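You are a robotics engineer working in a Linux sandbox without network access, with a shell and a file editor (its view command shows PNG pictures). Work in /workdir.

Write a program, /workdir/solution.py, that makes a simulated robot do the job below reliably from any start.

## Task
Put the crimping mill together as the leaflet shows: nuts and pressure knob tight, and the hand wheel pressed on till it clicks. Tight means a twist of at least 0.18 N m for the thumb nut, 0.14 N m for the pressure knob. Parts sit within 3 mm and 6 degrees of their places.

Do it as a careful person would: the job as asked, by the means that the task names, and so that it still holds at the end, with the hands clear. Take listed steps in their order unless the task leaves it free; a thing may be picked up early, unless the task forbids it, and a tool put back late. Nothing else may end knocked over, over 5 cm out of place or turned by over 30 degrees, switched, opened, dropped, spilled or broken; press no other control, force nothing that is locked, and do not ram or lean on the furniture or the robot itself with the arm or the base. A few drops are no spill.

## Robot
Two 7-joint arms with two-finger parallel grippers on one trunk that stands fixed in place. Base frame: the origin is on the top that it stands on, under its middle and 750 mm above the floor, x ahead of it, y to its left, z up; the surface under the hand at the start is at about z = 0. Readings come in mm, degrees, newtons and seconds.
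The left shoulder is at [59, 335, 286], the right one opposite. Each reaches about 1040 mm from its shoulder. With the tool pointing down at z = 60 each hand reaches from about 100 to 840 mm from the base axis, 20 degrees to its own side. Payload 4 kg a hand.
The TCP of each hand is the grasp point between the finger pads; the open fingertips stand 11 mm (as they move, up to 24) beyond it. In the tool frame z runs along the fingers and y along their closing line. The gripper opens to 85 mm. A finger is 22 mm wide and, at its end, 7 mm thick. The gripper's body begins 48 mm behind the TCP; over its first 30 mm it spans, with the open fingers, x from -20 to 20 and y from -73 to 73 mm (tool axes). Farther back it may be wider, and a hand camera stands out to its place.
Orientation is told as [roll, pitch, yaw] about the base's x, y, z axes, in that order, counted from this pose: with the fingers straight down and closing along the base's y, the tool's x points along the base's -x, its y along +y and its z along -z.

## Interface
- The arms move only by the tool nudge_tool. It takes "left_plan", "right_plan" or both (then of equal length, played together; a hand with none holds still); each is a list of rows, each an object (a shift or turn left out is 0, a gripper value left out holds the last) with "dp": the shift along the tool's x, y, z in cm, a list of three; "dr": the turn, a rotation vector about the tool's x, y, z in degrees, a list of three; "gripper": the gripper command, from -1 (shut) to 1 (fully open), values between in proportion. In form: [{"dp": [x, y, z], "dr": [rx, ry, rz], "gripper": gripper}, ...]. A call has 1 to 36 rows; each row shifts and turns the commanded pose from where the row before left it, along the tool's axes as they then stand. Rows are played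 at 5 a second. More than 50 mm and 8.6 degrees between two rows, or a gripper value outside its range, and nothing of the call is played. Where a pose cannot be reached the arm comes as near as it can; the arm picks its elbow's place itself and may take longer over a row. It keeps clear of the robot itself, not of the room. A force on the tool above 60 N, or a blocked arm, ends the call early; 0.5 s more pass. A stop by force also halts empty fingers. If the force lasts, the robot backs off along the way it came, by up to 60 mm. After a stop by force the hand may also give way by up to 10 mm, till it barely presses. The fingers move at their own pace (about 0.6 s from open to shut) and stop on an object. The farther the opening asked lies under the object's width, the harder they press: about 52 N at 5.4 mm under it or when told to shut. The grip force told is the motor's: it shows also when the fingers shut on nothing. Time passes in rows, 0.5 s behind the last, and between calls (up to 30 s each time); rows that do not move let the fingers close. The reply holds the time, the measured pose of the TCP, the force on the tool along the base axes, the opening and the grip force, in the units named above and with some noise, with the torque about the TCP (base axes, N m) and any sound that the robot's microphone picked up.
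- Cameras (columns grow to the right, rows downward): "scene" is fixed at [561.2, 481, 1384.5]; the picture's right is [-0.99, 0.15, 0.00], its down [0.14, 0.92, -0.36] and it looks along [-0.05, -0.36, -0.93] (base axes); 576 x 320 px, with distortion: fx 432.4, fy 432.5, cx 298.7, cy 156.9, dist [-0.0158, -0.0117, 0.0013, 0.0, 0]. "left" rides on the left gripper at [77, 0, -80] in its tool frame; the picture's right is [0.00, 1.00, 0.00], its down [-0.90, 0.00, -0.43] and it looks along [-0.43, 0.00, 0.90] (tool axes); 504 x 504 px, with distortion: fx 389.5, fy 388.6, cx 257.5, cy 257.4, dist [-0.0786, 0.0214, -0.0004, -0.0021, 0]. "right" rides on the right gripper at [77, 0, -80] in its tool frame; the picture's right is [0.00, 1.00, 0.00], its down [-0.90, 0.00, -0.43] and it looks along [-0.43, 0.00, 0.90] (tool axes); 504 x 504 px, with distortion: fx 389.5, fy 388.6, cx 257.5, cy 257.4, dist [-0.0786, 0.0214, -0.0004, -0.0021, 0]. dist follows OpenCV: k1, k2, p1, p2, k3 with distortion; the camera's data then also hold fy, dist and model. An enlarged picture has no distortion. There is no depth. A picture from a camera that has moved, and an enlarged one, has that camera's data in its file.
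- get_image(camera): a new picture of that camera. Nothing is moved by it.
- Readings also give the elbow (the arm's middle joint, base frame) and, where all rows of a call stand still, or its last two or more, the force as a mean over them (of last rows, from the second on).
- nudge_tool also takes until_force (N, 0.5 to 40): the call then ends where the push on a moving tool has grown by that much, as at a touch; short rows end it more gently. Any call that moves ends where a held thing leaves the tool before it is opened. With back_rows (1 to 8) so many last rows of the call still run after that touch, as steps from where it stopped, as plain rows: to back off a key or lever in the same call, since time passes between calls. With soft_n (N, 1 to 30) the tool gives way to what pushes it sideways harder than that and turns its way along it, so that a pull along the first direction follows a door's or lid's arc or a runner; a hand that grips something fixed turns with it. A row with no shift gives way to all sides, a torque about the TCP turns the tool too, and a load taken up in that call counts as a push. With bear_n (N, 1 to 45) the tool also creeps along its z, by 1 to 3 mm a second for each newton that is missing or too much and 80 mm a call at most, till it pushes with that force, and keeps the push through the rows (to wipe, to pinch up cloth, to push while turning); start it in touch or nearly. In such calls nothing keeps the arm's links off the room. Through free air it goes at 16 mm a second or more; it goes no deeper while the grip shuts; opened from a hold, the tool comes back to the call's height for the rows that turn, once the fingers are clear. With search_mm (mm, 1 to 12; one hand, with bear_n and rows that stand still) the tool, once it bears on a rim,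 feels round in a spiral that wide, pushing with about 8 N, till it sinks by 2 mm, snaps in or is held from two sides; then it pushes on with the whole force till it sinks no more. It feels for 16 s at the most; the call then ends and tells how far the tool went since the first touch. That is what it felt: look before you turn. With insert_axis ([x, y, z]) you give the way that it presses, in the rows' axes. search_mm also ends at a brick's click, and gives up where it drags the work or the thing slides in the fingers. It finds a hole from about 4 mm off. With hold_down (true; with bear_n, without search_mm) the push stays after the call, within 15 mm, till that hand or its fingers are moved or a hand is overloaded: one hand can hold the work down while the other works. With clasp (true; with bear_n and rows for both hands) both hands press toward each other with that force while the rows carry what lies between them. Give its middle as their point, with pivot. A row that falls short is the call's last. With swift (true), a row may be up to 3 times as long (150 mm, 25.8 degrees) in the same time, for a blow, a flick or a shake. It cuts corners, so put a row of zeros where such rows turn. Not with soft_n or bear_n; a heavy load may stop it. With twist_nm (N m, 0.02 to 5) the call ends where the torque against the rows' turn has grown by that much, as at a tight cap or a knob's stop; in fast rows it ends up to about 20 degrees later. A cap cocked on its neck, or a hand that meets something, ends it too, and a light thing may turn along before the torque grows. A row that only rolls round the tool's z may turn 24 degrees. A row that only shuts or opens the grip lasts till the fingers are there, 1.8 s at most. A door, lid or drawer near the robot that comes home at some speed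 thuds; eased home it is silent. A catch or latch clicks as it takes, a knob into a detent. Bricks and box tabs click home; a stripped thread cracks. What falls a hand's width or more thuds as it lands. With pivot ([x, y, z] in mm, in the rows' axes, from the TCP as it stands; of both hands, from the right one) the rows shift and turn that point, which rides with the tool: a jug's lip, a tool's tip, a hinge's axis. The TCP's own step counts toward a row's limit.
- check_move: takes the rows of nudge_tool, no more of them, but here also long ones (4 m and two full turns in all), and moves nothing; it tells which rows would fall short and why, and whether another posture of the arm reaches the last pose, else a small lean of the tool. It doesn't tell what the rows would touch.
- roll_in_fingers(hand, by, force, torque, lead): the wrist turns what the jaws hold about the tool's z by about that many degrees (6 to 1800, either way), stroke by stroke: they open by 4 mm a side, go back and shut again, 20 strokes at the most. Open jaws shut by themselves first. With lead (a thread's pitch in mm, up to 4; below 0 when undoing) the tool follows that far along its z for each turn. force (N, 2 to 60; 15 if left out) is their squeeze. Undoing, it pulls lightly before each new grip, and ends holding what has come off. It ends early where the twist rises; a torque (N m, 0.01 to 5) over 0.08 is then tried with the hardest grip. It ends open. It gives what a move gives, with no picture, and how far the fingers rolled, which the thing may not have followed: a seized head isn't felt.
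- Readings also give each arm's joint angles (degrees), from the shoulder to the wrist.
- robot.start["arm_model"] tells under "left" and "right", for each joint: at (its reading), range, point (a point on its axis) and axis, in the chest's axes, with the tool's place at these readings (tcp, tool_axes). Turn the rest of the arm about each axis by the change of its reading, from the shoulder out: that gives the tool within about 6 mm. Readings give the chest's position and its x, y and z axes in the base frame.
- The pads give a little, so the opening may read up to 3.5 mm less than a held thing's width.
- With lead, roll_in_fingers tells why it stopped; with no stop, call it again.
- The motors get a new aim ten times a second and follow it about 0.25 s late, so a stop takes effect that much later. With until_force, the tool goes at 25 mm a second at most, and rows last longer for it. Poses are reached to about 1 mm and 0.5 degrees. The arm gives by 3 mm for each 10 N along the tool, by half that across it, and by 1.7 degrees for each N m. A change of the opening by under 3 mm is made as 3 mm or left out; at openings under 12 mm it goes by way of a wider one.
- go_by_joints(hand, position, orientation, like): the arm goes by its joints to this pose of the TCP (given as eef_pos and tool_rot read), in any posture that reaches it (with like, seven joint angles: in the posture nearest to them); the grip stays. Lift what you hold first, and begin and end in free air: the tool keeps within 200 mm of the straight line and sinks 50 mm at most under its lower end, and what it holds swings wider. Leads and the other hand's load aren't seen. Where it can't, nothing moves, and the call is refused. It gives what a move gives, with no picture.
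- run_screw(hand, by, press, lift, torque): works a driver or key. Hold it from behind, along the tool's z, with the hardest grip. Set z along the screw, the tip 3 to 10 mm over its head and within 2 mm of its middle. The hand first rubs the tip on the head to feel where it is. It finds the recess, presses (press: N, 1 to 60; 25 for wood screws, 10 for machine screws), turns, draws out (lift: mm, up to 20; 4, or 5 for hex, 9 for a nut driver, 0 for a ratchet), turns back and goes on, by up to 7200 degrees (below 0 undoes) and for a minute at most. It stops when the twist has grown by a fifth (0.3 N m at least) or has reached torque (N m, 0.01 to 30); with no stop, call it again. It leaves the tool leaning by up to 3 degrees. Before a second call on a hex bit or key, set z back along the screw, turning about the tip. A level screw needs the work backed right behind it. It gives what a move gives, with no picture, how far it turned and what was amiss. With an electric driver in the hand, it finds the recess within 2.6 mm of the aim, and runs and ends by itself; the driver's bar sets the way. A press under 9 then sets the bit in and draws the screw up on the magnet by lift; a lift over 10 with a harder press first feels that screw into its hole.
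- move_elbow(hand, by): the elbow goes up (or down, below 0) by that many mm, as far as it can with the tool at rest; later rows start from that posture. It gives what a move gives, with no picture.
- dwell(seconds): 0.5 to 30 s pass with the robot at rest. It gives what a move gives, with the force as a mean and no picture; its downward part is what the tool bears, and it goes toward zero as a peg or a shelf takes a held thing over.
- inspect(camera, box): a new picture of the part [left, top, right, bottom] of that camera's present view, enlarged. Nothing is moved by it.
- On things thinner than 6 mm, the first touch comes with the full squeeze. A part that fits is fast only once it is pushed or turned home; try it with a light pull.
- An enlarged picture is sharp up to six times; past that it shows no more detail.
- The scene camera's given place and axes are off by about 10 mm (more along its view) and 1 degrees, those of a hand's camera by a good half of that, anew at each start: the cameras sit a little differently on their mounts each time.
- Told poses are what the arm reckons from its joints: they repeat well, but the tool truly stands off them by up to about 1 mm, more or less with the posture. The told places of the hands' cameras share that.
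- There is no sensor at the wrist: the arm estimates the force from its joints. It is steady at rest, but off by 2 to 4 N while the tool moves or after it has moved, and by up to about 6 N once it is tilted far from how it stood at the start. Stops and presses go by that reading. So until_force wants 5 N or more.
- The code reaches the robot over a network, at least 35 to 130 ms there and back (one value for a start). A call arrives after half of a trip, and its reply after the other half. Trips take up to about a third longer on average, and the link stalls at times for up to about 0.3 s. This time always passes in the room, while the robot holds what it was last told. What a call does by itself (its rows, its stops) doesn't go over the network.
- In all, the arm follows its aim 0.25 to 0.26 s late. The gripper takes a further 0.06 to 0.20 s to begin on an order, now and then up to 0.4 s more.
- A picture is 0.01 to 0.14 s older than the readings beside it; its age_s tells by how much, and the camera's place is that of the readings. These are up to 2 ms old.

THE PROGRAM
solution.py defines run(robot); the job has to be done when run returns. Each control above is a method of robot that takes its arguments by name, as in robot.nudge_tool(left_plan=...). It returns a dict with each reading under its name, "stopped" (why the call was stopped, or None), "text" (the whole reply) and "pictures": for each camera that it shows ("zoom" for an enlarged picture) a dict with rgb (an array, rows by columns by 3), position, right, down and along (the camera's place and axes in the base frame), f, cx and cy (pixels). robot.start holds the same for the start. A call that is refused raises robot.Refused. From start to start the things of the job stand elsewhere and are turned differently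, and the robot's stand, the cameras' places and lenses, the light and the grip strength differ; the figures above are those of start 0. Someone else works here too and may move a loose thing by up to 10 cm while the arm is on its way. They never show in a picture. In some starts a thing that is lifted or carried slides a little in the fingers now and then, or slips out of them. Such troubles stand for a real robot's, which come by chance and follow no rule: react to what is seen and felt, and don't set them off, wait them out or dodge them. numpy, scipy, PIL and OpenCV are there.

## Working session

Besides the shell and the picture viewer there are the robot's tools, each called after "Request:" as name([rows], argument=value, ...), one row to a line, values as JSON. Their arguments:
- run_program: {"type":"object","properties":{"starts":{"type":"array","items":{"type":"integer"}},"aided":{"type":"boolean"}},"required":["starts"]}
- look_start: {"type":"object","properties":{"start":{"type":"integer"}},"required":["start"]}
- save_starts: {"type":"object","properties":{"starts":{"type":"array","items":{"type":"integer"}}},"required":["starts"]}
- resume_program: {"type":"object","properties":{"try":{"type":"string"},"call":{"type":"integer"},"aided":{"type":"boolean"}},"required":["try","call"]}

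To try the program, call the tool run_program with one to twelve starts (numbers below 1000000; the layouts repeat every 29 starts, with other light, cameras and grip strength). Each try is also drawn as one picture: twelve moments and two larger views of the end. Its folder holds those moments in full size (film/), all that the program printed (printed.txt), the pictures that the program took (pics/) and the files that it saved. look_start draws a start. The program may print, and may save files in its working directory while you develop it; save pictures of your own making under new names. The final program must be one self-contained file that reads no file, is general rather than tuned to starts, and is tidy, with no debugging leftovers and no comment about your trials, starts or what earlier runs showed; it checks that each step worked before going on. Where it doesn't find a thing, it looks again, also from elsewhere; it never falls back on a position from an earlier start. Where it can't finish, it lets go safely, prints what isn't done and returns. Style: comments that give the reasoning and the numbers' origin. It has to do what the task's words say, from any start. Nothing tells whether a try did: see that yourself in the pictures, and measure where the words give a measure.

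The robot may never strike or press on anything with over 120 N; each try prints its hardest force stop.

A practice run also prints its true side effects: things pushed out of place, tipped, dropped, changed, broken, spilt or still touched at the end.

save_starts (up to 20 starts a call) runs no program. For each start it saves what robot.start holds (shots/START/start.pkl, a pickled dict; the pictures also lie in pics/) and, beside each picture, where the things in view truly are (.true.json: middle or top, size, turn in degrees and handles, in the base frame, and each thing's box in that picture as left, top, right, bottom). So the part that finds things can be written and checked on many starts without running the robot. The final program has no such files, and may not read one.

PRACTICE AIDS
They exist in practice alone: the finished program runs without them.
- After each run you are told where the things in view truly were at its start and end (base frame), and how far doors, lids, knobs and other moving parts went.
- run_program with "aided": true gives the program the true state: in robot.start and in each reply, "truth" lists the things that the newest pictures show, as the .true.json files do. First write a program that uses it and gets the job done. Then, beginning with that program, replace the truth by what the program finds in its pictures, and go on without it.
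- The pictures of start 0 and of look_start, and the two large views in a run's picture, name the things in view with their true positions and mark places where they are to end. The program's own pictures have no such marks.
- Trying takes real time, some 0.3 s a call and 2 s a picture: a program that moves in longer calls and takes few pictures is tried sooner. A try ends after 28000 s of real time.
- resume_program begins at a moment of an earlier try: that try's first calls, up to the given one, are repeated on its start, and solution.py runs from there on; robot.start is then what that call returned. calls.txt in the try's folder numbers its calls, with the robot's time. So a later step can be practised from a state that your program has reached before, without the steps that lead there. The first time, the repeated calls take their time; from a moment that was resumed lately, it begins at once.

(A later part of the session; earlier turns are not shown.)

```bash
cd /workdir/dev; wc -l *.py; cat m0_geom.py m1_parts.py
```

```text
     5 build.py
     9 crops.py
    48 dims.py
    28 dv.py
   260 m0_geom.py
   343 m1_parts.py
   163 m2_fit.py
   226 m3_arm.py
   152 m4_plan.py
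   203 m5_find.py
   114 m6_room.py
   147 m7_job.py
    14 mosaic.py
    75 pm.py
     8 sheet.py
    15 t.py
    18 t2.py
    42 x_col.py
    29 x_exp.py
    60 x_log.py
    26 x_run.py
    52 xlib.py
  2037 total
import copy
import functools
import itertools

import cv2
import numpy as np
from scipy.optimize import least_squares
from scipy.spatial import ConvexHull
from scipy.spatial.transform import Rotation

# ---------------------------------------------------------------- poses (4x4, mm, degrees)
EX, EY, EZ = np.eye(3)


def turn(axis, degrees):
    """The pose that turns about an axis through the origin."""
    pose = np.eye(4)
    pose[:3, :3] = cv2.Rodrigues(unit(axis) * np.radians(degrees))[0]
    return pose


def shift(*xyz):
    pose = np.eye(4)
    pose[:3, 3] = np.ravel(xyz)
    return pose


def inverse(pose):
    back = np.eye(4)
    back[:3, :3] = pose[:3, :3].T
    back[:3, 3] = -pose[:3, :3].T @ pose[:3, 3]
    return back


def carry(pose, points):
    return np.asarray(points, float) @ pose[:3, :3].T + pose[:3, 3]


def unit(v):
    v = np.asarray(v, float)
    return v / (np.linalg.norm(v, axis=-1, keepdims=True) + 1e-12)


def small_move(twist):
    """The pose for six numbers: a shift in mm and a rotation vector in degrees."""
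    pose = shift(twist[:3])
    pose[:3, :3] = Rotation.from_rotvec(np.radians(twist[3:])).as_matrix()
    return pose


def twist_of(pose):
    return np.r_[pose[:3, 3], Rotation.from_matrix(pose[:3, :3]).as_rotvec(degrees=True)]


def apart(a, b):
    """How far two poses lie apart: (mm, degrees)."""
    twist = twist_of(inverse(a) @ b)
    return np.linalg.norm(twist[:3]), np.linalg.norm(twist[3:])


def apart_in_turn(pose, poses):
    """The angle between one pose and each of many."""
    trace = (pose[:3, :3] * poses[..., :3, :3]).sum((-1, -2))
    return np.degrees(np.arccos(np.clip((trace - 1) / 2, -1, 1)))


def angle_between(a, b):
    return np.degrees(np.arccos(np.clip(unit(a) @ unit(b), -1, 1)))


def heading(v):
    return np.degrees(np.arctan2(v[1], v[0]))


def wrap(degrees):
    return (degrees + 180) % 360 - 180


def swing(a, b):
    """The least turn that lays direction a on direction b."""
    axis = np.cross(unit(a), unit(b))
    if np.linalg.norm(axis) < 1e-9:
        axis = np.cross(a, EX if abs(unit(a)[0]) < 0.9 else EY)
    return turn(axis, angle_between(a, b))


def upright(side, up, origin=(0, 0, 0)):
    """The pose whose z is up and whose y lies as near to side as it can."""
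    z = unit(up)
    x = unit(np.cross(side, z))
    pose = shift(origin)
    pose[:3, :3] = np.c_[x, np.cross(z, x), z]
    return pose


def turned_about(pose, rotation, point):
    return shift(point) @ rotation @ shift(-np.asarray(point)) @ pose


def levelled(pose):
    return upright(pose[:3, 1], EZ, pose[:3, 3])


def information_about(axes, spread):
    """A spread (mm, degrees) that holds in these axes, given in a part's own, as an information matrix for the part."""
    back = axes[:3, :3].T
    lever = np.cross(np.eye(3), axes[:3, 3]).T * np.pi / 180
    change = np.block([[back, back @ lever], [np.zeros((3, 3)), back]])
    return change.T @ np.diag(1 / np.square(np.array(spread, float))) @ change


# ---------------------------------------------------------------- shapes
class Shape:
    """A thing as the program knows it: edges to match in pictures, and boxes and rods that hide and block."""

    def __init__(self, spacing=2.0):
        self.spacing = spacing
        self.points, self.tangents, self.sunk = np.zeros((0, 3)), np.zeros((0, 3)), np.zeros(0)
        self.boxes, self.rods, self.outlined = [], [], []

    def add_edge(self, points, tangents, sunk=0.0):
        """sunk is the depth of an edge that lies in a hollow which the boxes leave out."""
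        self.points, self.tangents = np.vstack([self.points, points]), np.vstack([self.tangents, tangents])
        self.sunk = np.r_[self.sunk, np.full(len(points), sunk)]

    def line(self, a, b, sunk=0.0):
        a, b = np.array(a, float), np.array(b, float)
        count = max(1, int(np.linalg.norm(b - a) / self.spacing))
        at = (np.arange(count)[:, None] + 0.5) / count
        self.add_edge(a + (b - a) * at, np.tile(unit(b - a), (count, 1)), sunk)

    def rectangle(self, x0, x1, y0, y1, z, sunk=0.0):
        corners = [(x0, y0, z), (x1, y0, z), (x1, y1, z), (x0, y1, z)]
        for a, b in zip(corners, corners[1:] + corners[:1]):
            self.line(a, b, sunk)

    def slot(self, x, y, z, half_width, half_length, chamfer):
        """A slot along y in a top face: the outer and the inner edge of its chamfer."""
        for wider in (0, chamfer):
            self.rectangle(x - half_width - wider, x + half_width + wider, y - half_length - wider,
                           y + half_length + wider, z - chamfer + wider, chamfer - wider)

    def arc(self, centre, axis, radius, first=0, last=360, least=4):
        """Part of a circle round a coordinate axis (0, 1 or 2); angles count from the next axis."""
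        u, v = np.eye(3)[(axis + 1) % 3], np.eye(3)[(axis + 2) % 3]
        count = max(least, int(np.radians(last - first) * radius / self.spacing))
        at = np.radians(first + (last - first) * (np.arange(count)[:, None] + 0.5) / count)
        self.add_edge(centre + radius * (np.cos(at) * u + np.sin(at) * v), np.cos(at) * v - np.sin(at) * u)

    def box(self, x0, x1, y0, y1, z0, z1, edges=True):
        low, high = np.minimum((x0, y0, z0), (x1, y1, z1)), np.maximum((x0, y0, z0), (x1, y1, z1))
        self.boxes.append((shift((low + high) / 2), (high - low) / 2))
        if edges:
            self.rectangle(x0, x1, y0, y1, z0)
            self.rectangle(x0, x1, y0, y1, z1)
            for x, y in itertools.product((x0, x1), (y0, y1)):
                self.line((x, y, z0), (x, y, z1))

    def rod(self, centre, axis, first, last, radius, rims=(1, 1), outline=True):
        """A cylinder along a coordinate axis, from centre + first to centre + last."""
        along = np.eye(3)[axis]
        entry = (shift(centre + along * (first + last) / 2) @ swing(EZ, along), radius, abs(last - first) / 2)
        self.rods.append(entry)
        if outline:
            self.outlined.append(entry)
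        for end, wanted in zip((first, last), rims):
            if wanted:
                self.arc(centre + along * end, axis, radius)

    def edges_from(self, eye):
        """The edge points that this eye sees and their tangents, with the outlines that the rods have from there."""
        points, tangents = [self.points], [self.tangents]
        for pose, radius, half in self.outlined:
            local = carry(inverse(pose), eye)
            reach = np.hypot(*local[:2])
            if reach > 1.5 * radius:
                count = max(2, int(2 * half / self.spacing))
                z = ((np.arange(count) + 0.5) / count * 2 - 1) * half
                for side in (-1, 1):
                    at = np.arctan2(local[1], local[0]) + side * np.arccos(radius / reach)
                    touch = np.tile((radius * np.cos(at), radius * np.sin(at)), (count, 1))
                    points.append(carry(pose, np.c_[touch, z]))
                    tangents.append(np.tile(pose[:3, 2], (count, 1)))
        points, tangents = np.vstack(points), np.vstack(tangents)
        probes = points.copy()
        probes[:len(self.sunk), 2] += self.sunk
        seen = (self.entry(eye, probes, -0.15) >= 1) & (np.abs((unit(points - eye) * tangents).sum(1)) < 0.97)
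        return points[seen], tangents[seen]

    def entry(self, eye, points, margin):
        """Where the ray from the eye (0) through each point (1) enters the shape, grown by the margin; inf for a miss."""
        first = np.full(len(points), np.inf)
        with np.errstate(divide="ignore", invalid="ignore"):
            for pose, half in self.boxes:
                start, ray = (eye - pose[:3, 3]) @ pose[:3, :3], (points - eye) @ pose[:3, :3]
                t0, t1 = (-half - margin - start) / ray, (half + margin - start) / ray
                enter, leave = np.minimum(t0, t1).max(1), np.maximum(t0, t1).min(1)
                first = np.where((enter < leave) & (leave > 0) & (enter < first), enter, first)
            for pose, radius, half in self.rods:
                start, ray = (eye - pose[:3, 3]) @ pose[:3, :3], (points - eye) @ pose[:3, :3]
                a, b = (ray[:, :2] ** 2).sum(1), ray[:, :2] @ start[:2]
                root = np.sqrt(b * b - a * (start[:2] @ start[:2] - (radius + margin) ** 2))
                t0, t1 = (-half - margin - start[2]) / ray[:, 2], (half + margin - start[2]) / ray[:, 2]
                enter = np.maximum((-b - root) / a, np.minimum(t0, t1))
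                leave = np.minimum((-b + root) / a, np.maximum(t0, t1))
                first = np.where((enter < leave) & (leave > 0) & (enter < first), enter, first)
        return first

    def sketch(self, eye):
        """A thinned-out look from the eye's side: 100 edge points, their tangents, and 60 points on the faces."""
        return self.sketch_from(tuple(np.rint(unit(eye - self.middle) * 8)))

    @functools.cache
    def sketch_from(self, direction):
        eye = self.middle + 20 * self.radius * unit(direction)
        points, tangents = self.edges_from(eye)
        # Edges of a rare direction get more than their share, else any long line would match a long part.
        axes = np.abs(tangents).argmax(1)
        shares = np.cumsum(np.bincount(axes)[axes] ** -0.5)
        some = np.searchsorted(shares, (np.arange(100) + 0.5) / 100 * shares[-1])
        faces = self.skin[self.entry(eye, self.skin, -0.15) >= 1]
        return points[some], tangents[some], faces[np.linspace(0, len(faces) - 1, 60).astype(int)]

    def skin(self):
        """Points all over the surface, 4 mm apart, and wider apart on what is bulky."""
        def spread(half, step):
            return np.linspace(-half, half, int(np.ceil(2 * half / step)) + 1)

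        points = []
        for pose, half in self.boxes:
            step = max(4.0, half.max() / 12)
            grid = np.stack(np.meshgrid(*[spread(h, step) for h in half]), -1).reshape(-1, 3)
            points.append(carry(pose, grid[np.isclose(np.abs(grid), half).any(1)]))
        for pose, radius, half in self.rods:
            step = max(4.0, radius / 4)
            rings = [(radius, z) for z in spread(half, step)]
            rings += [(r, z) for r in np.arange(radius - step, 0, -step) for z in (-half, half)]
            for r, z in rings:
                at = spread(np.pi, step / max(r, 2 * step))
                points.append(carry(pose, np.c_[r * np.cos(at), r * np.sin(at), np.full(len(at), z)]))
        return np.vstack(points)

    def corners(self):
        """For each box and rod, the points that span it."""
        cube, at = np.array(list(itertools.product((-1, 1), repeat=3))), np.radians(np.arange(0, 720, 30))
        drum = np.c_[np.cos(at), np.sin(at), np.repeat((-1, 1), 12)]
        return ([carry(pose, cube * half) for pose, half in self.boxes]
                + [carry(pose, drum * (radius, radius, half)) for pose, radius, half in self.rods])

    def middle(self):
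        return (self.skin.min(0) + self.skin.max(0)) / 2

    def radius(self):
        return np.linalg.norm(self.skin - self.middle, axis=1).max()


# ---------------------------------------------------------------- the kit
# All sizes were measured on the parts with the hand cameras. A part's own axes are those that it has in the
# finished mill: x along the rollers toward the hand wheel, y from the feed table to the delivery table, z up.
ORIGIN = np.zeros(3)
SIDES = (-1, 1)
BASE_TOP, SILL_TOP, TABLE_TOP, POST_TOP, STUD_TOP = 14.0, 22.0, 47.0, 90.0, 110.6
STUDS = ((60, -20), (-60, 20))
LEAFLET_LEAN, TALLEST = 55.0, 255.0     # the leaflet is the tallest thing; till it is found, the hands stay above that


def frame_shape():
    shape = Shape(2.37)
    shape.box(-75, 75, -80, 80, 2, BASE_TOP)
    for sx, sy in itertools.product(SIDES, SIDES):
        shape.slot(36 * sx, 52 * sy, BASE_TOP, 2.25, 17.3, 1.2)
        # A post, with a chamfer of 1.5 x 2 mm on the three sides that lead a bearing in.
        x0, x1, y0, y1, neck = 54 * sx, 66 * sx, 10.4 * sy, 30 * sy, POST_TOP - 2
        shape.box(x0, x1, y0, y1, BASE_TOP, neck, edges=False)
        shape.box(x0 + 1.5 * sx, x1 - 1.5 * sx, y0 + 1.5 * sy, y1, BASE_TOP, POST_TOP, edges=False)
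        shape.rectangle(x0 + 1.5 * sx, x1 - 1.5 * sx, y0 + 1.5 * sy, y1, POST_TOP)
        shape.line((x0, y0, neck), (x1, y0, neck))
        for x in (x0, x1):
            shape.line((x, y0, SILL_TOP), (x, y0, neck))
            shape.line((x, y1, BASE_TOP), (x, y1, neck))
            shape.line((x, y0, neck), (x, y1, neck))
    for x, y in STUDS:
        shape.box(x - 6, x + 6, -10.4, 10.4, BASE_TOP, SILL_TOP, edges=False)
        for face in (x - 6, x + 6):
            shape.line((face, -10.4, SILL_TOP), (face, 10.4, SILL_TOP))
        shape.rod(np.array([x, y, 0]), 2, POST_TOP, STUD_TOP - 1, 3, rims=(0, 0))
        shape.arc(np.array([x, y, STUD_TOP]), 2, 2.3, least=10)
    return shape


def table_shape(slotted):
    shape = Shape(2.37)
    shape.box(-48, 48, -25, 25, 35, 41)
    for sx in SIDES:
        shape.box(34 * sx, 38 * sx, -17, 17, 0, 35)
        if slotted:
            shape.slot(24 * sx, -3, 41, 1.7, 10.3, 1.0)
    return shape


def guide_shape():
    shape = Shape(1.13)
    shape.box(-4, 4, -19, 19, -3.7, 10)
    shape.box(-1.5, 1.5, -10.1, 10.1, -10, -3.7)
    return shape


def bearing_shape(height, notches):
    """An H seen from above, whose grooves take the posts; notches tells the ends (-1, 1) that take a shaft."""
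    shape = Shape(1.13)
    thick, wide, core, groove, notch, top = 9.4, 14.0, 10.0, 6.4, 4.25, height / 2
    for sy in SIDES:
        shape.box(-thick, thick, sy * notch, sy * core, -top, top, edges=False)
        for sx in SIDES:
            shape.box(sx * groove, sx * thick, sy * core, sy * wide, 1.5 - top, top - 1.5, edges=False)
            shape.box(sx * (groove + 1.2), sx * thick, sy * core, sy * wide, -top, top, edges=False)
            shape.line((sx * thick, sy * wide, -top), (sx * thick, sy * wide, top))
            shape.line((sx * groove, sy * wide, 1 - top), (sx * groove, sy * wide, top - 1))
            for sz in SIDES:
                shape.line((sx * thick, sy * notch * (sz in notches), sz * top), (sx * thick, sy * wide, sz * top))
                shape.line((sx * thick, sy * wide, sz * top), (sx * (groove + 1), sy * wide, sz * top))
                shape.line((sx * groove, sy * core, sz * (top - 1)), (sx * groove, sy * wide, sz * (top - 1)))
        for sz in SIDES:
            shape.line((-groove, sy * core, sz * top), (groove, sy * core, sz * top))
            if sz in notches:
                shape.line((-thick, sy * notch, sz * top), (thick, sy * notch, sz * top))
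    shape.box(-thick, thick, -notch, notch, notch * (-1 in notches) - top, top - notch * (1 in notches), edges=False)
    for sz, sx in itertools.product(notches, SIDES):
        shape.arc(np.array([sx * thick, 0, sz * top]), 0, notch, *((200, 340) if sz > 0 else (20, 160)))
    return shape


def roller_shape(driven):
    shape = Shape(1.87)
    shape.rod(ORIGIN, 0, -48.7, 48.7, 13.95)
    shape.rod(ORIGIN, 0, -50, 50, 12.7, outline=False)
    shape.rod(ORIGIN, 0, -72, -50, 4, rims=(0, 0))
    shape.rod(ORIGIN, 0, -81, -72, 14.3)
    shape.rod(ORIGIN, 0, -84, -81, 4, rims=(1, 0))
    if driven:
        shape.rod(ORIGIN, 0, 50, 73, 4, rims=(0, 0))
        shape.rod(ORIGIN, 0, 73, 80, 7.5)
        shape.rod(ORIGIN, 0, 80, 91, 4, rims=(0, 1))
    else:
        shape.rod(ORIGIN, 0, 50, 69.2, 4, rims=(0, 1))
    return shape


def bar_shape():
    shape = Shape(2.37)
    shape.box(-66.6, 66.6, -9.6, 9.6, -3.9, 3.9)
    for sx in SIDES:
        shape.box(66.6 * sx, 70.6 * sx, -13.8, 13.8, -3.9, 3.9)
    return shape


def yoke_shape():
    shape = Shape(2.37)
    shape.box(-70, 70, -28, 28, -4, 4)
    for (x, y), radius in zip(STUDS + ((0, 0),), (3.75, 3.75, 4.3)):
        for z in (-4, 4):
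            shape.arc(np.array([x, y, z]), 2, radius, least=16)
    return shape


def nut_shape():
    shape = Shape(1.13)
    shape.rod(ORIGIN, 2, 5.8, 14.3, 12.8, rims=(1, 0))
    shape.rod(ORIGIN, 2, 0, 5.8, 7, rims=(1, 0))
    shape.arc(15 * EZ, 2, 12.1)
    for z in (0, 15):
        shape.arc(z * EZ, 2, 3.2)
    return shape


def knob_shape():
    shape = Shape(1.13)
    shape.rod(ORIGIN, 2, 21.9, 33.9, 16.8, rims=(1, 0))
    shape.rod(ORIGIN, 2, 0, 21.9, 4, rims=(1, 0))
    shape.arc(34.9 * EZ, 2, 15.6)
    return shape


def wheel_shape():
    shape = Shape(1.13)
    shape.rod(ORIGIN, 0, -6, 6, 22.8)
    shape.arc(6 * EX, 0, 4.24)
    shape.arc(-6 * EX, 0, 5.3)
    shape.rod(15 * EZ, 0, 6, 22, 4.6, rims=(0, 1))
    return shape


def tray_shape(fixtures):
    """A tray of 266 x 306 mm with its wooden fixtures (x, y, half sizes, top)."""
    shape = Shape(5.0)
    shape.box(-133, 133, -153, 153, 0, 5, edges=False)
    for side in SIDES:
        shape.box(128 * side, 133 * side, -153, 153, 0, 10, edges=False)
        shape.box(-133, 133, 148 * side, 153 * side, 0, 10, edges=False)
        shape.line((133 * side, -135, 10), (133 * side, 135, 10))
        shape.line((-115, 153 * side, 10), (115, 153 * side, 10))
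    for x, y, half_x, half_y, top in fixtures:
        shape.box(x - half_x, x + half_x, y - half_y, y + half_y, 5, top, edges=False)
        shape.rectangle(x - half_x, x + half_x, y - half_y, y + half_y, top)
    return shape


def leaflet_shape():
    """The board of 418 x 297 mm that leans back, from the middle of its lower edge; with its grid."""
    shape, lean = Shape(6.0), turn(EX, LEAFLET_LEAN)
    shape.boxes.append((lean @ shift(0, 148.5, -3), np.array([209, 148.5, 2.5])))
    for u in (-209, 209, *(80.2 * (np.arange(6) - 2.5))):
        shape.line(carry(lean, (u, 8.4, 0)), carry(lean, (u, 264.9, 0)))
    for v in (0, 297, *(8.4 + 85.5 * np.arange(4))):
        shape.line(carry(lean, (-200, v, 0)), carry(lean, (200, v, 0)))
    return shape


def stand_shape():
    """What of the robot itself stands on the table: the mast in its middle and the feet of the arms."""
    shape = Shape()
    shape.rod(ORIGIN, 2, 0, 330, 55, rims=(0, 0), outline=False)
    for side in SIDES:
        shape.rod(np.array([60, 330 * side, 0]), 2, 0, 330, 50, rims=(0, 0), outline=False)
    return shape


class Faces:
    """Two opposite faces to grip, width apart along the axis across, and the patch of them that the pads should cover.

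    enough is the part of the patch (mm^2) that makes a sure grip; fits tells whether the fingers are then out of
    the way at the part's seat. axes has its origin in the patch's middle and its y across.
    """

    def __init__(self, across, width, centre, half, enough, fits=True):
        self.width, self.enough, self.fits = width, enough, fits
        self.axes = upright(across, EX if across[2] else EZ, centre)
        steps = [np.arange(0.25 - h, h, 0.5) if h else np.zeros(1) for h in half]
        self.patch = centre + np.stack(np.meshgrid(*steps), -1).reshape(-1, 3)

    def turned(self, pose):
        other = copy.copy(self)
        other.axes, other.patch = pose @ self.axes, carry(pose, self.patch)
        return other

    def hold(self, grip):
        """How sure the grip is (0 to 1) with the tool at this pose in the part's axes."""
        x, _, z = carry(inverse(grip), self.patch).T
        return min(1.0, 0.25 * np.count_nonzero((np.abs(x) < 11) & (z < finger_tip(self.width) - 0.5)) / self.enough)


HALF_TURN = [np.eye(4), turn(EZ, 180)]
ANY_WAY_UP = HALF_TURN + [turn(EX, 180), turn(EY, 180)]


def all_round(axis):
    return [turn(axis, degrees) for degrees in range(0, 360, 15)]


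class Kind:
    """A kind of part.

    twins are the turns that leave it the same, round the axis (0 or 2) that it is round about, if any.
    It comes to its seat from the side that way points to, begins to engage entry mm before the seat, and may be
    let go up to drop mm above it, guided as it is there. stored are its poses on the trays' wooden fixtures.
    Over the span of x that black gives, it is black instead of its colour.
    """

    def __init__(self, name, shape, colour, twins, faces=(), seats=(), entry=0.0, drop=0.0, round_about=None, way=EZ,
                 stored=(), black=(0, 0)):
        self.name, self.shape, self.colour, self.twins, self.way, self.stored = name, shape, colour, twins, way, list(stored)
        self.seats, self.entry, self.drop, self.round_about = seats, entry, drop, round_about
        self.faces = list(faces) if round_about is None else [f.turned(t) for f in faces for t in twins[:12]]
        self.middle, self.radius, self.black = shape.middle, shape.radius, black

    def patches(self, eye):
        """Points that this eye (own axes) should see in each colour, drawn in so that none falls on the background."""
        faces = self.shape.sketch(eye)[2]
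        black = (faces[:, 0] > self.black[0]) & (faces[:, 0] < self.black[1])
        groups = [(self.colour, faces[~black])] + [("black", faces[black])] * int(black.sum() > 1)
        return [(colour, 0.8 * points + 0.2 * points.mean(0)) for colour, points in groups]

    def laid(self, rotation, height=0.0):
        """The pose with this rotation that has the middle over the origin and the lowest point at this height."""
        return shift(*-carry(rotation, self.middle)[:2], height - carry(rotation, self.shape.skin)[:, 2].min()) @ rotation

    def rests(self):
        """The ways that the part can lie on a level top, upright first: on each face of its hull that holds it."""
        planes, weight, rests = ConvexHull(self.shape.skin).equations, self.shape.skin.mean(0), []
        for plane in planes[np.argsort(planes[:, 2])]:
            down, height = plane[:3], -plane @ (*weight, 1)
            # Nothing stays on end with its weight more than 40 mm up.
            if height < 40 and (planes @ (*(weight + height * down), 1)).max() < 0.3 and all(
                    angle_between(twin[:3, :3] @ down, -rest[2, :3]) > 14 for rest in rests for twin in self.twins):
                rests.append(self.laid(swing(down, -EZ)))
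        return rests

    def period(self, rest):
        """By how many degrees a part that lies so has to be turned about the vertical to look the same."""
        if self.round_about == 2 and abs(rest[2, 2]) > 0.99:
            return 1
        return 360 if self.unlike(rest, turn(EZ, 180) @ rest) else 180

    def unlike(self, a, b):
        """Whether two poses differ by more than a fit makes good, or the part's symmetry."""
        if np.linalg.norm(carry(a, self.middle) - carry(b, self.middle)) > max(4.0, 0.15 * self.radius):
            return True
        return apart_in_turn(a, b @ np.array(self.twins)).min() > 14


def table_kind(name, colour, slotted, y):
    return Kind(name, table_shape(slotted), colour, HALF_TURN[:2 - slotted], [Faces(EY, 50, (0, 0, 38), (9, 0, 3), 100)],
                [shift(0, y, TABLE_TOP - 41)], entry=BASE_TOP + 41 - TABLE_TOP, drop=1.0)


def bearing_kind(name, colour, height, notches, bottom, drop):
    faces = [Faces(EX, 18.8, ORIGIN, (0, 9, height / 2), 190),
             Faces(EY, 28, ORIGIN, (9, 0, height / 2), 190, fits=False),
             Faces(EZ, height, ORIGIN, (9, 9, 0), 190, fits=False)]
    # It has 0.4 mm of play on the posts and is kept to the outer end of that, since the rollers end 0.6 mm from it.
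    return Kind(name, bearing_shape(height, notches), colour, ANY_WAY_UP if len(notches) == 2 else HALF_TURN, faces,
                [shift(x, 0, bottom + height / 2) for x in (-60.3, 60.3)], entry=POST_TOP - bottom, drop=drop)


def roller_kind(name, colour, driven, height):
    return Kind(name, roller_shape(driven), colour, all_round(EX), [Faces(EY, 27.5, ORIGIN, (9, 0, 2), 72)],
                [shift(0, 0, height)], entry=POST_TOP + 4 - height, drop=10.0, round_about=0,
                stored=[shift(0, 0, 25)], black=(-81.5, -71.5))


FRAME = Kind("frame", frame_shape(), "crimson", HALF_TURN)
FEED = table_kind("feed table", "pale", True, -52)
DELIVERY = table_kind("delivery table", "teal", False, 52)
GUIDE = Kind("paper guide", guide_shape(), "red", HALF_TURN,
             [Faces(EX, 8, (0, 0, 3.5), (0, 9, 6.5), 190), Faces(EY, 38, (0, 0, 3.5), (4, 0, 6.5), 90)],
             [shift(x, -55, TABLE_TOP + 3.7) for x in (-24, 24)], entry=6.3, drop=2.0)
LOW = bearing_kind("low bearing", "brass", 12.3, (1,), SILL_TOP, 24.0)
LOWER = roller_kind("lower roller", "steel", True, 34.05)
MIDDLE = bearing_kind("middle bearing", "pale", 27.3, (-1, 1), 34.3, 3.0)
UPPER = roller_kind("upper roller", "blue", False, 61.35)
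TOP = bearing_kind("top bearing", "black", 18.0, (-1,), 61.6, 7.0)
BAR = Kind("pressure bar", bar_shape(), "steel", ANY_WAY_UP, [Faces(EY, 19.2, ORIGIN, (9, 0, 4), 130)],
           [shift(0, 0, 83.6)], entry=10.4, drop=2.0, stored=[shift(0, 0, 18)])
YOKE = Kind("yoke", yoke_shape(), "crimson", HALF_TURN, [Faces(EY, 56, ORIGIN, (9, 0, 4), 130)],
            [shift(0, 0, 94)], entry=STUD_TOP - POST_TOP, drop=2.0, stored=[shift(0, 0, 18)])
NUT = Kind("thumb nut", nut_shape(), "brass", all_round(EZ), [Faces(EY, 25.6, (0, 0, 10.4), (3, 0, 4.5), 50)],
           [shift(x, y, 98) for x, y in STUDS], entry=STUD_TOP - 98, round_about=2)
KNOB = Kind("pressure knob", knob_shape(), "black", all_round(EZ), [Faces(EY, 33.6, (0, 0, 28.4), (3, 0, 6), 66)],
            [shift(0, 0, 87.6)], entry=10.4, round_about=2)
WHEEL = Kind("hand wheel", wheel_shape(), "pale", all_round(EX), [Faces(EY, 45.6, ORIGIN, (6, 0, 3), 72)],
             [shift(86, 0, 34.05)], entry=11.0, round_about=0, way=EX,
             stored=[shift(0, 0, 30) @ crank for crank in all_round(EX)[::2]], black=(9, 23))
# The leaflet's steps 2 to 13, in its order.
PARTS = (FEED, DELIVERY, GUIDE, LOW, LOWER, MIDDLE, UPPER, TOP, BAR, YOKE, NUT, KNOB, WHEEL)

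ROLLER_TRAY = Kind("roller tray", tray_shape([(-101, -71, 12, 50, 13)] + [
    (x, y, 3, 15, 28) for x in (-48, 72) for y in (46, 114)]), "grey", HALF_TURN[:1])
YOKE_TRAY = Kind("yoke tray", tray_shape([(-85, 75, 3, 70, 14), (-5, 75, 3, 70, 14), (85, 25, 15, 15, 19),
                                          (75, 100, 14, 22, 16)]), "grey", HALF_TURN[:1])
BARE_TRAY = Kind("tray", tray_shape([]), "grey", HALF_TURN)
STAND = Kind("robot's stand", stand_shape(), "pale", HALF_TURN[:1])
LEAFLET = Kind("leaflet", leaflet_shape(), "pale", HALF_TURN[:1])


class Thing:
    """One thing in the room; seat is its pose in the frame's axes once it has been fitted there."""

    def __init__(self, kind, pose):
        self.kind, self.pose, self.seat = kind, pose, None

    @property
    def middle(self):
        return carry(self.pose, self.kind.middle)


def finger_tip(opening):
    """How far the tips stand beyond the TCP: 11 mm when open and 24 mm when shut, on links of 57.5 mm."""
    return 11.5 + np.sqrt(57.5 ** 2 - (37 - (85 - opening) / 2) ** 2) - 44


@functools.cache
def hand_shape(opening, whole=True):
    """The gripper at this opening (whole mm) in the tool's axes; whole adds what its camera can't see."""
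    shape, inner, tip = Shape(), opening / 2, finger_tip(opening)
    for side in SIDES:
        shape.box(-11, 11, side * inner, side * (inner + 7), tip - 37.5, tip, edges=False)
        shape.box(-7.5, 7.5, side * inner, side * (inner + 13.5), tip - 38, tip - 7, edges=False)
        shape.box(-14, 14, side * (inner + 2), side * (inner + 35), tip - 65, tip - 37, edges=False)
        shape.box(-19.5, 19.5, side * min(inner + 2, 13), side * (inner + 13), -60, tip - 39, edges=False)
    shape.box(-20, 20, -73, 73, -95, -48, edges=False)
    if whole:
        shape.box(64, 100, -16, 16, -115, -74, edges=False)
        shape.box(-57, -32, -25, 25, -123, -79, edges=False)
        shape.rod(ORIGIN, 2, -170, -90, 45, rims=(0, 0), outline=False)
        shape.rod(ORIGIN, 2, -360, -170, 68, rims=(0, 0), outline=False)
    return shape
```

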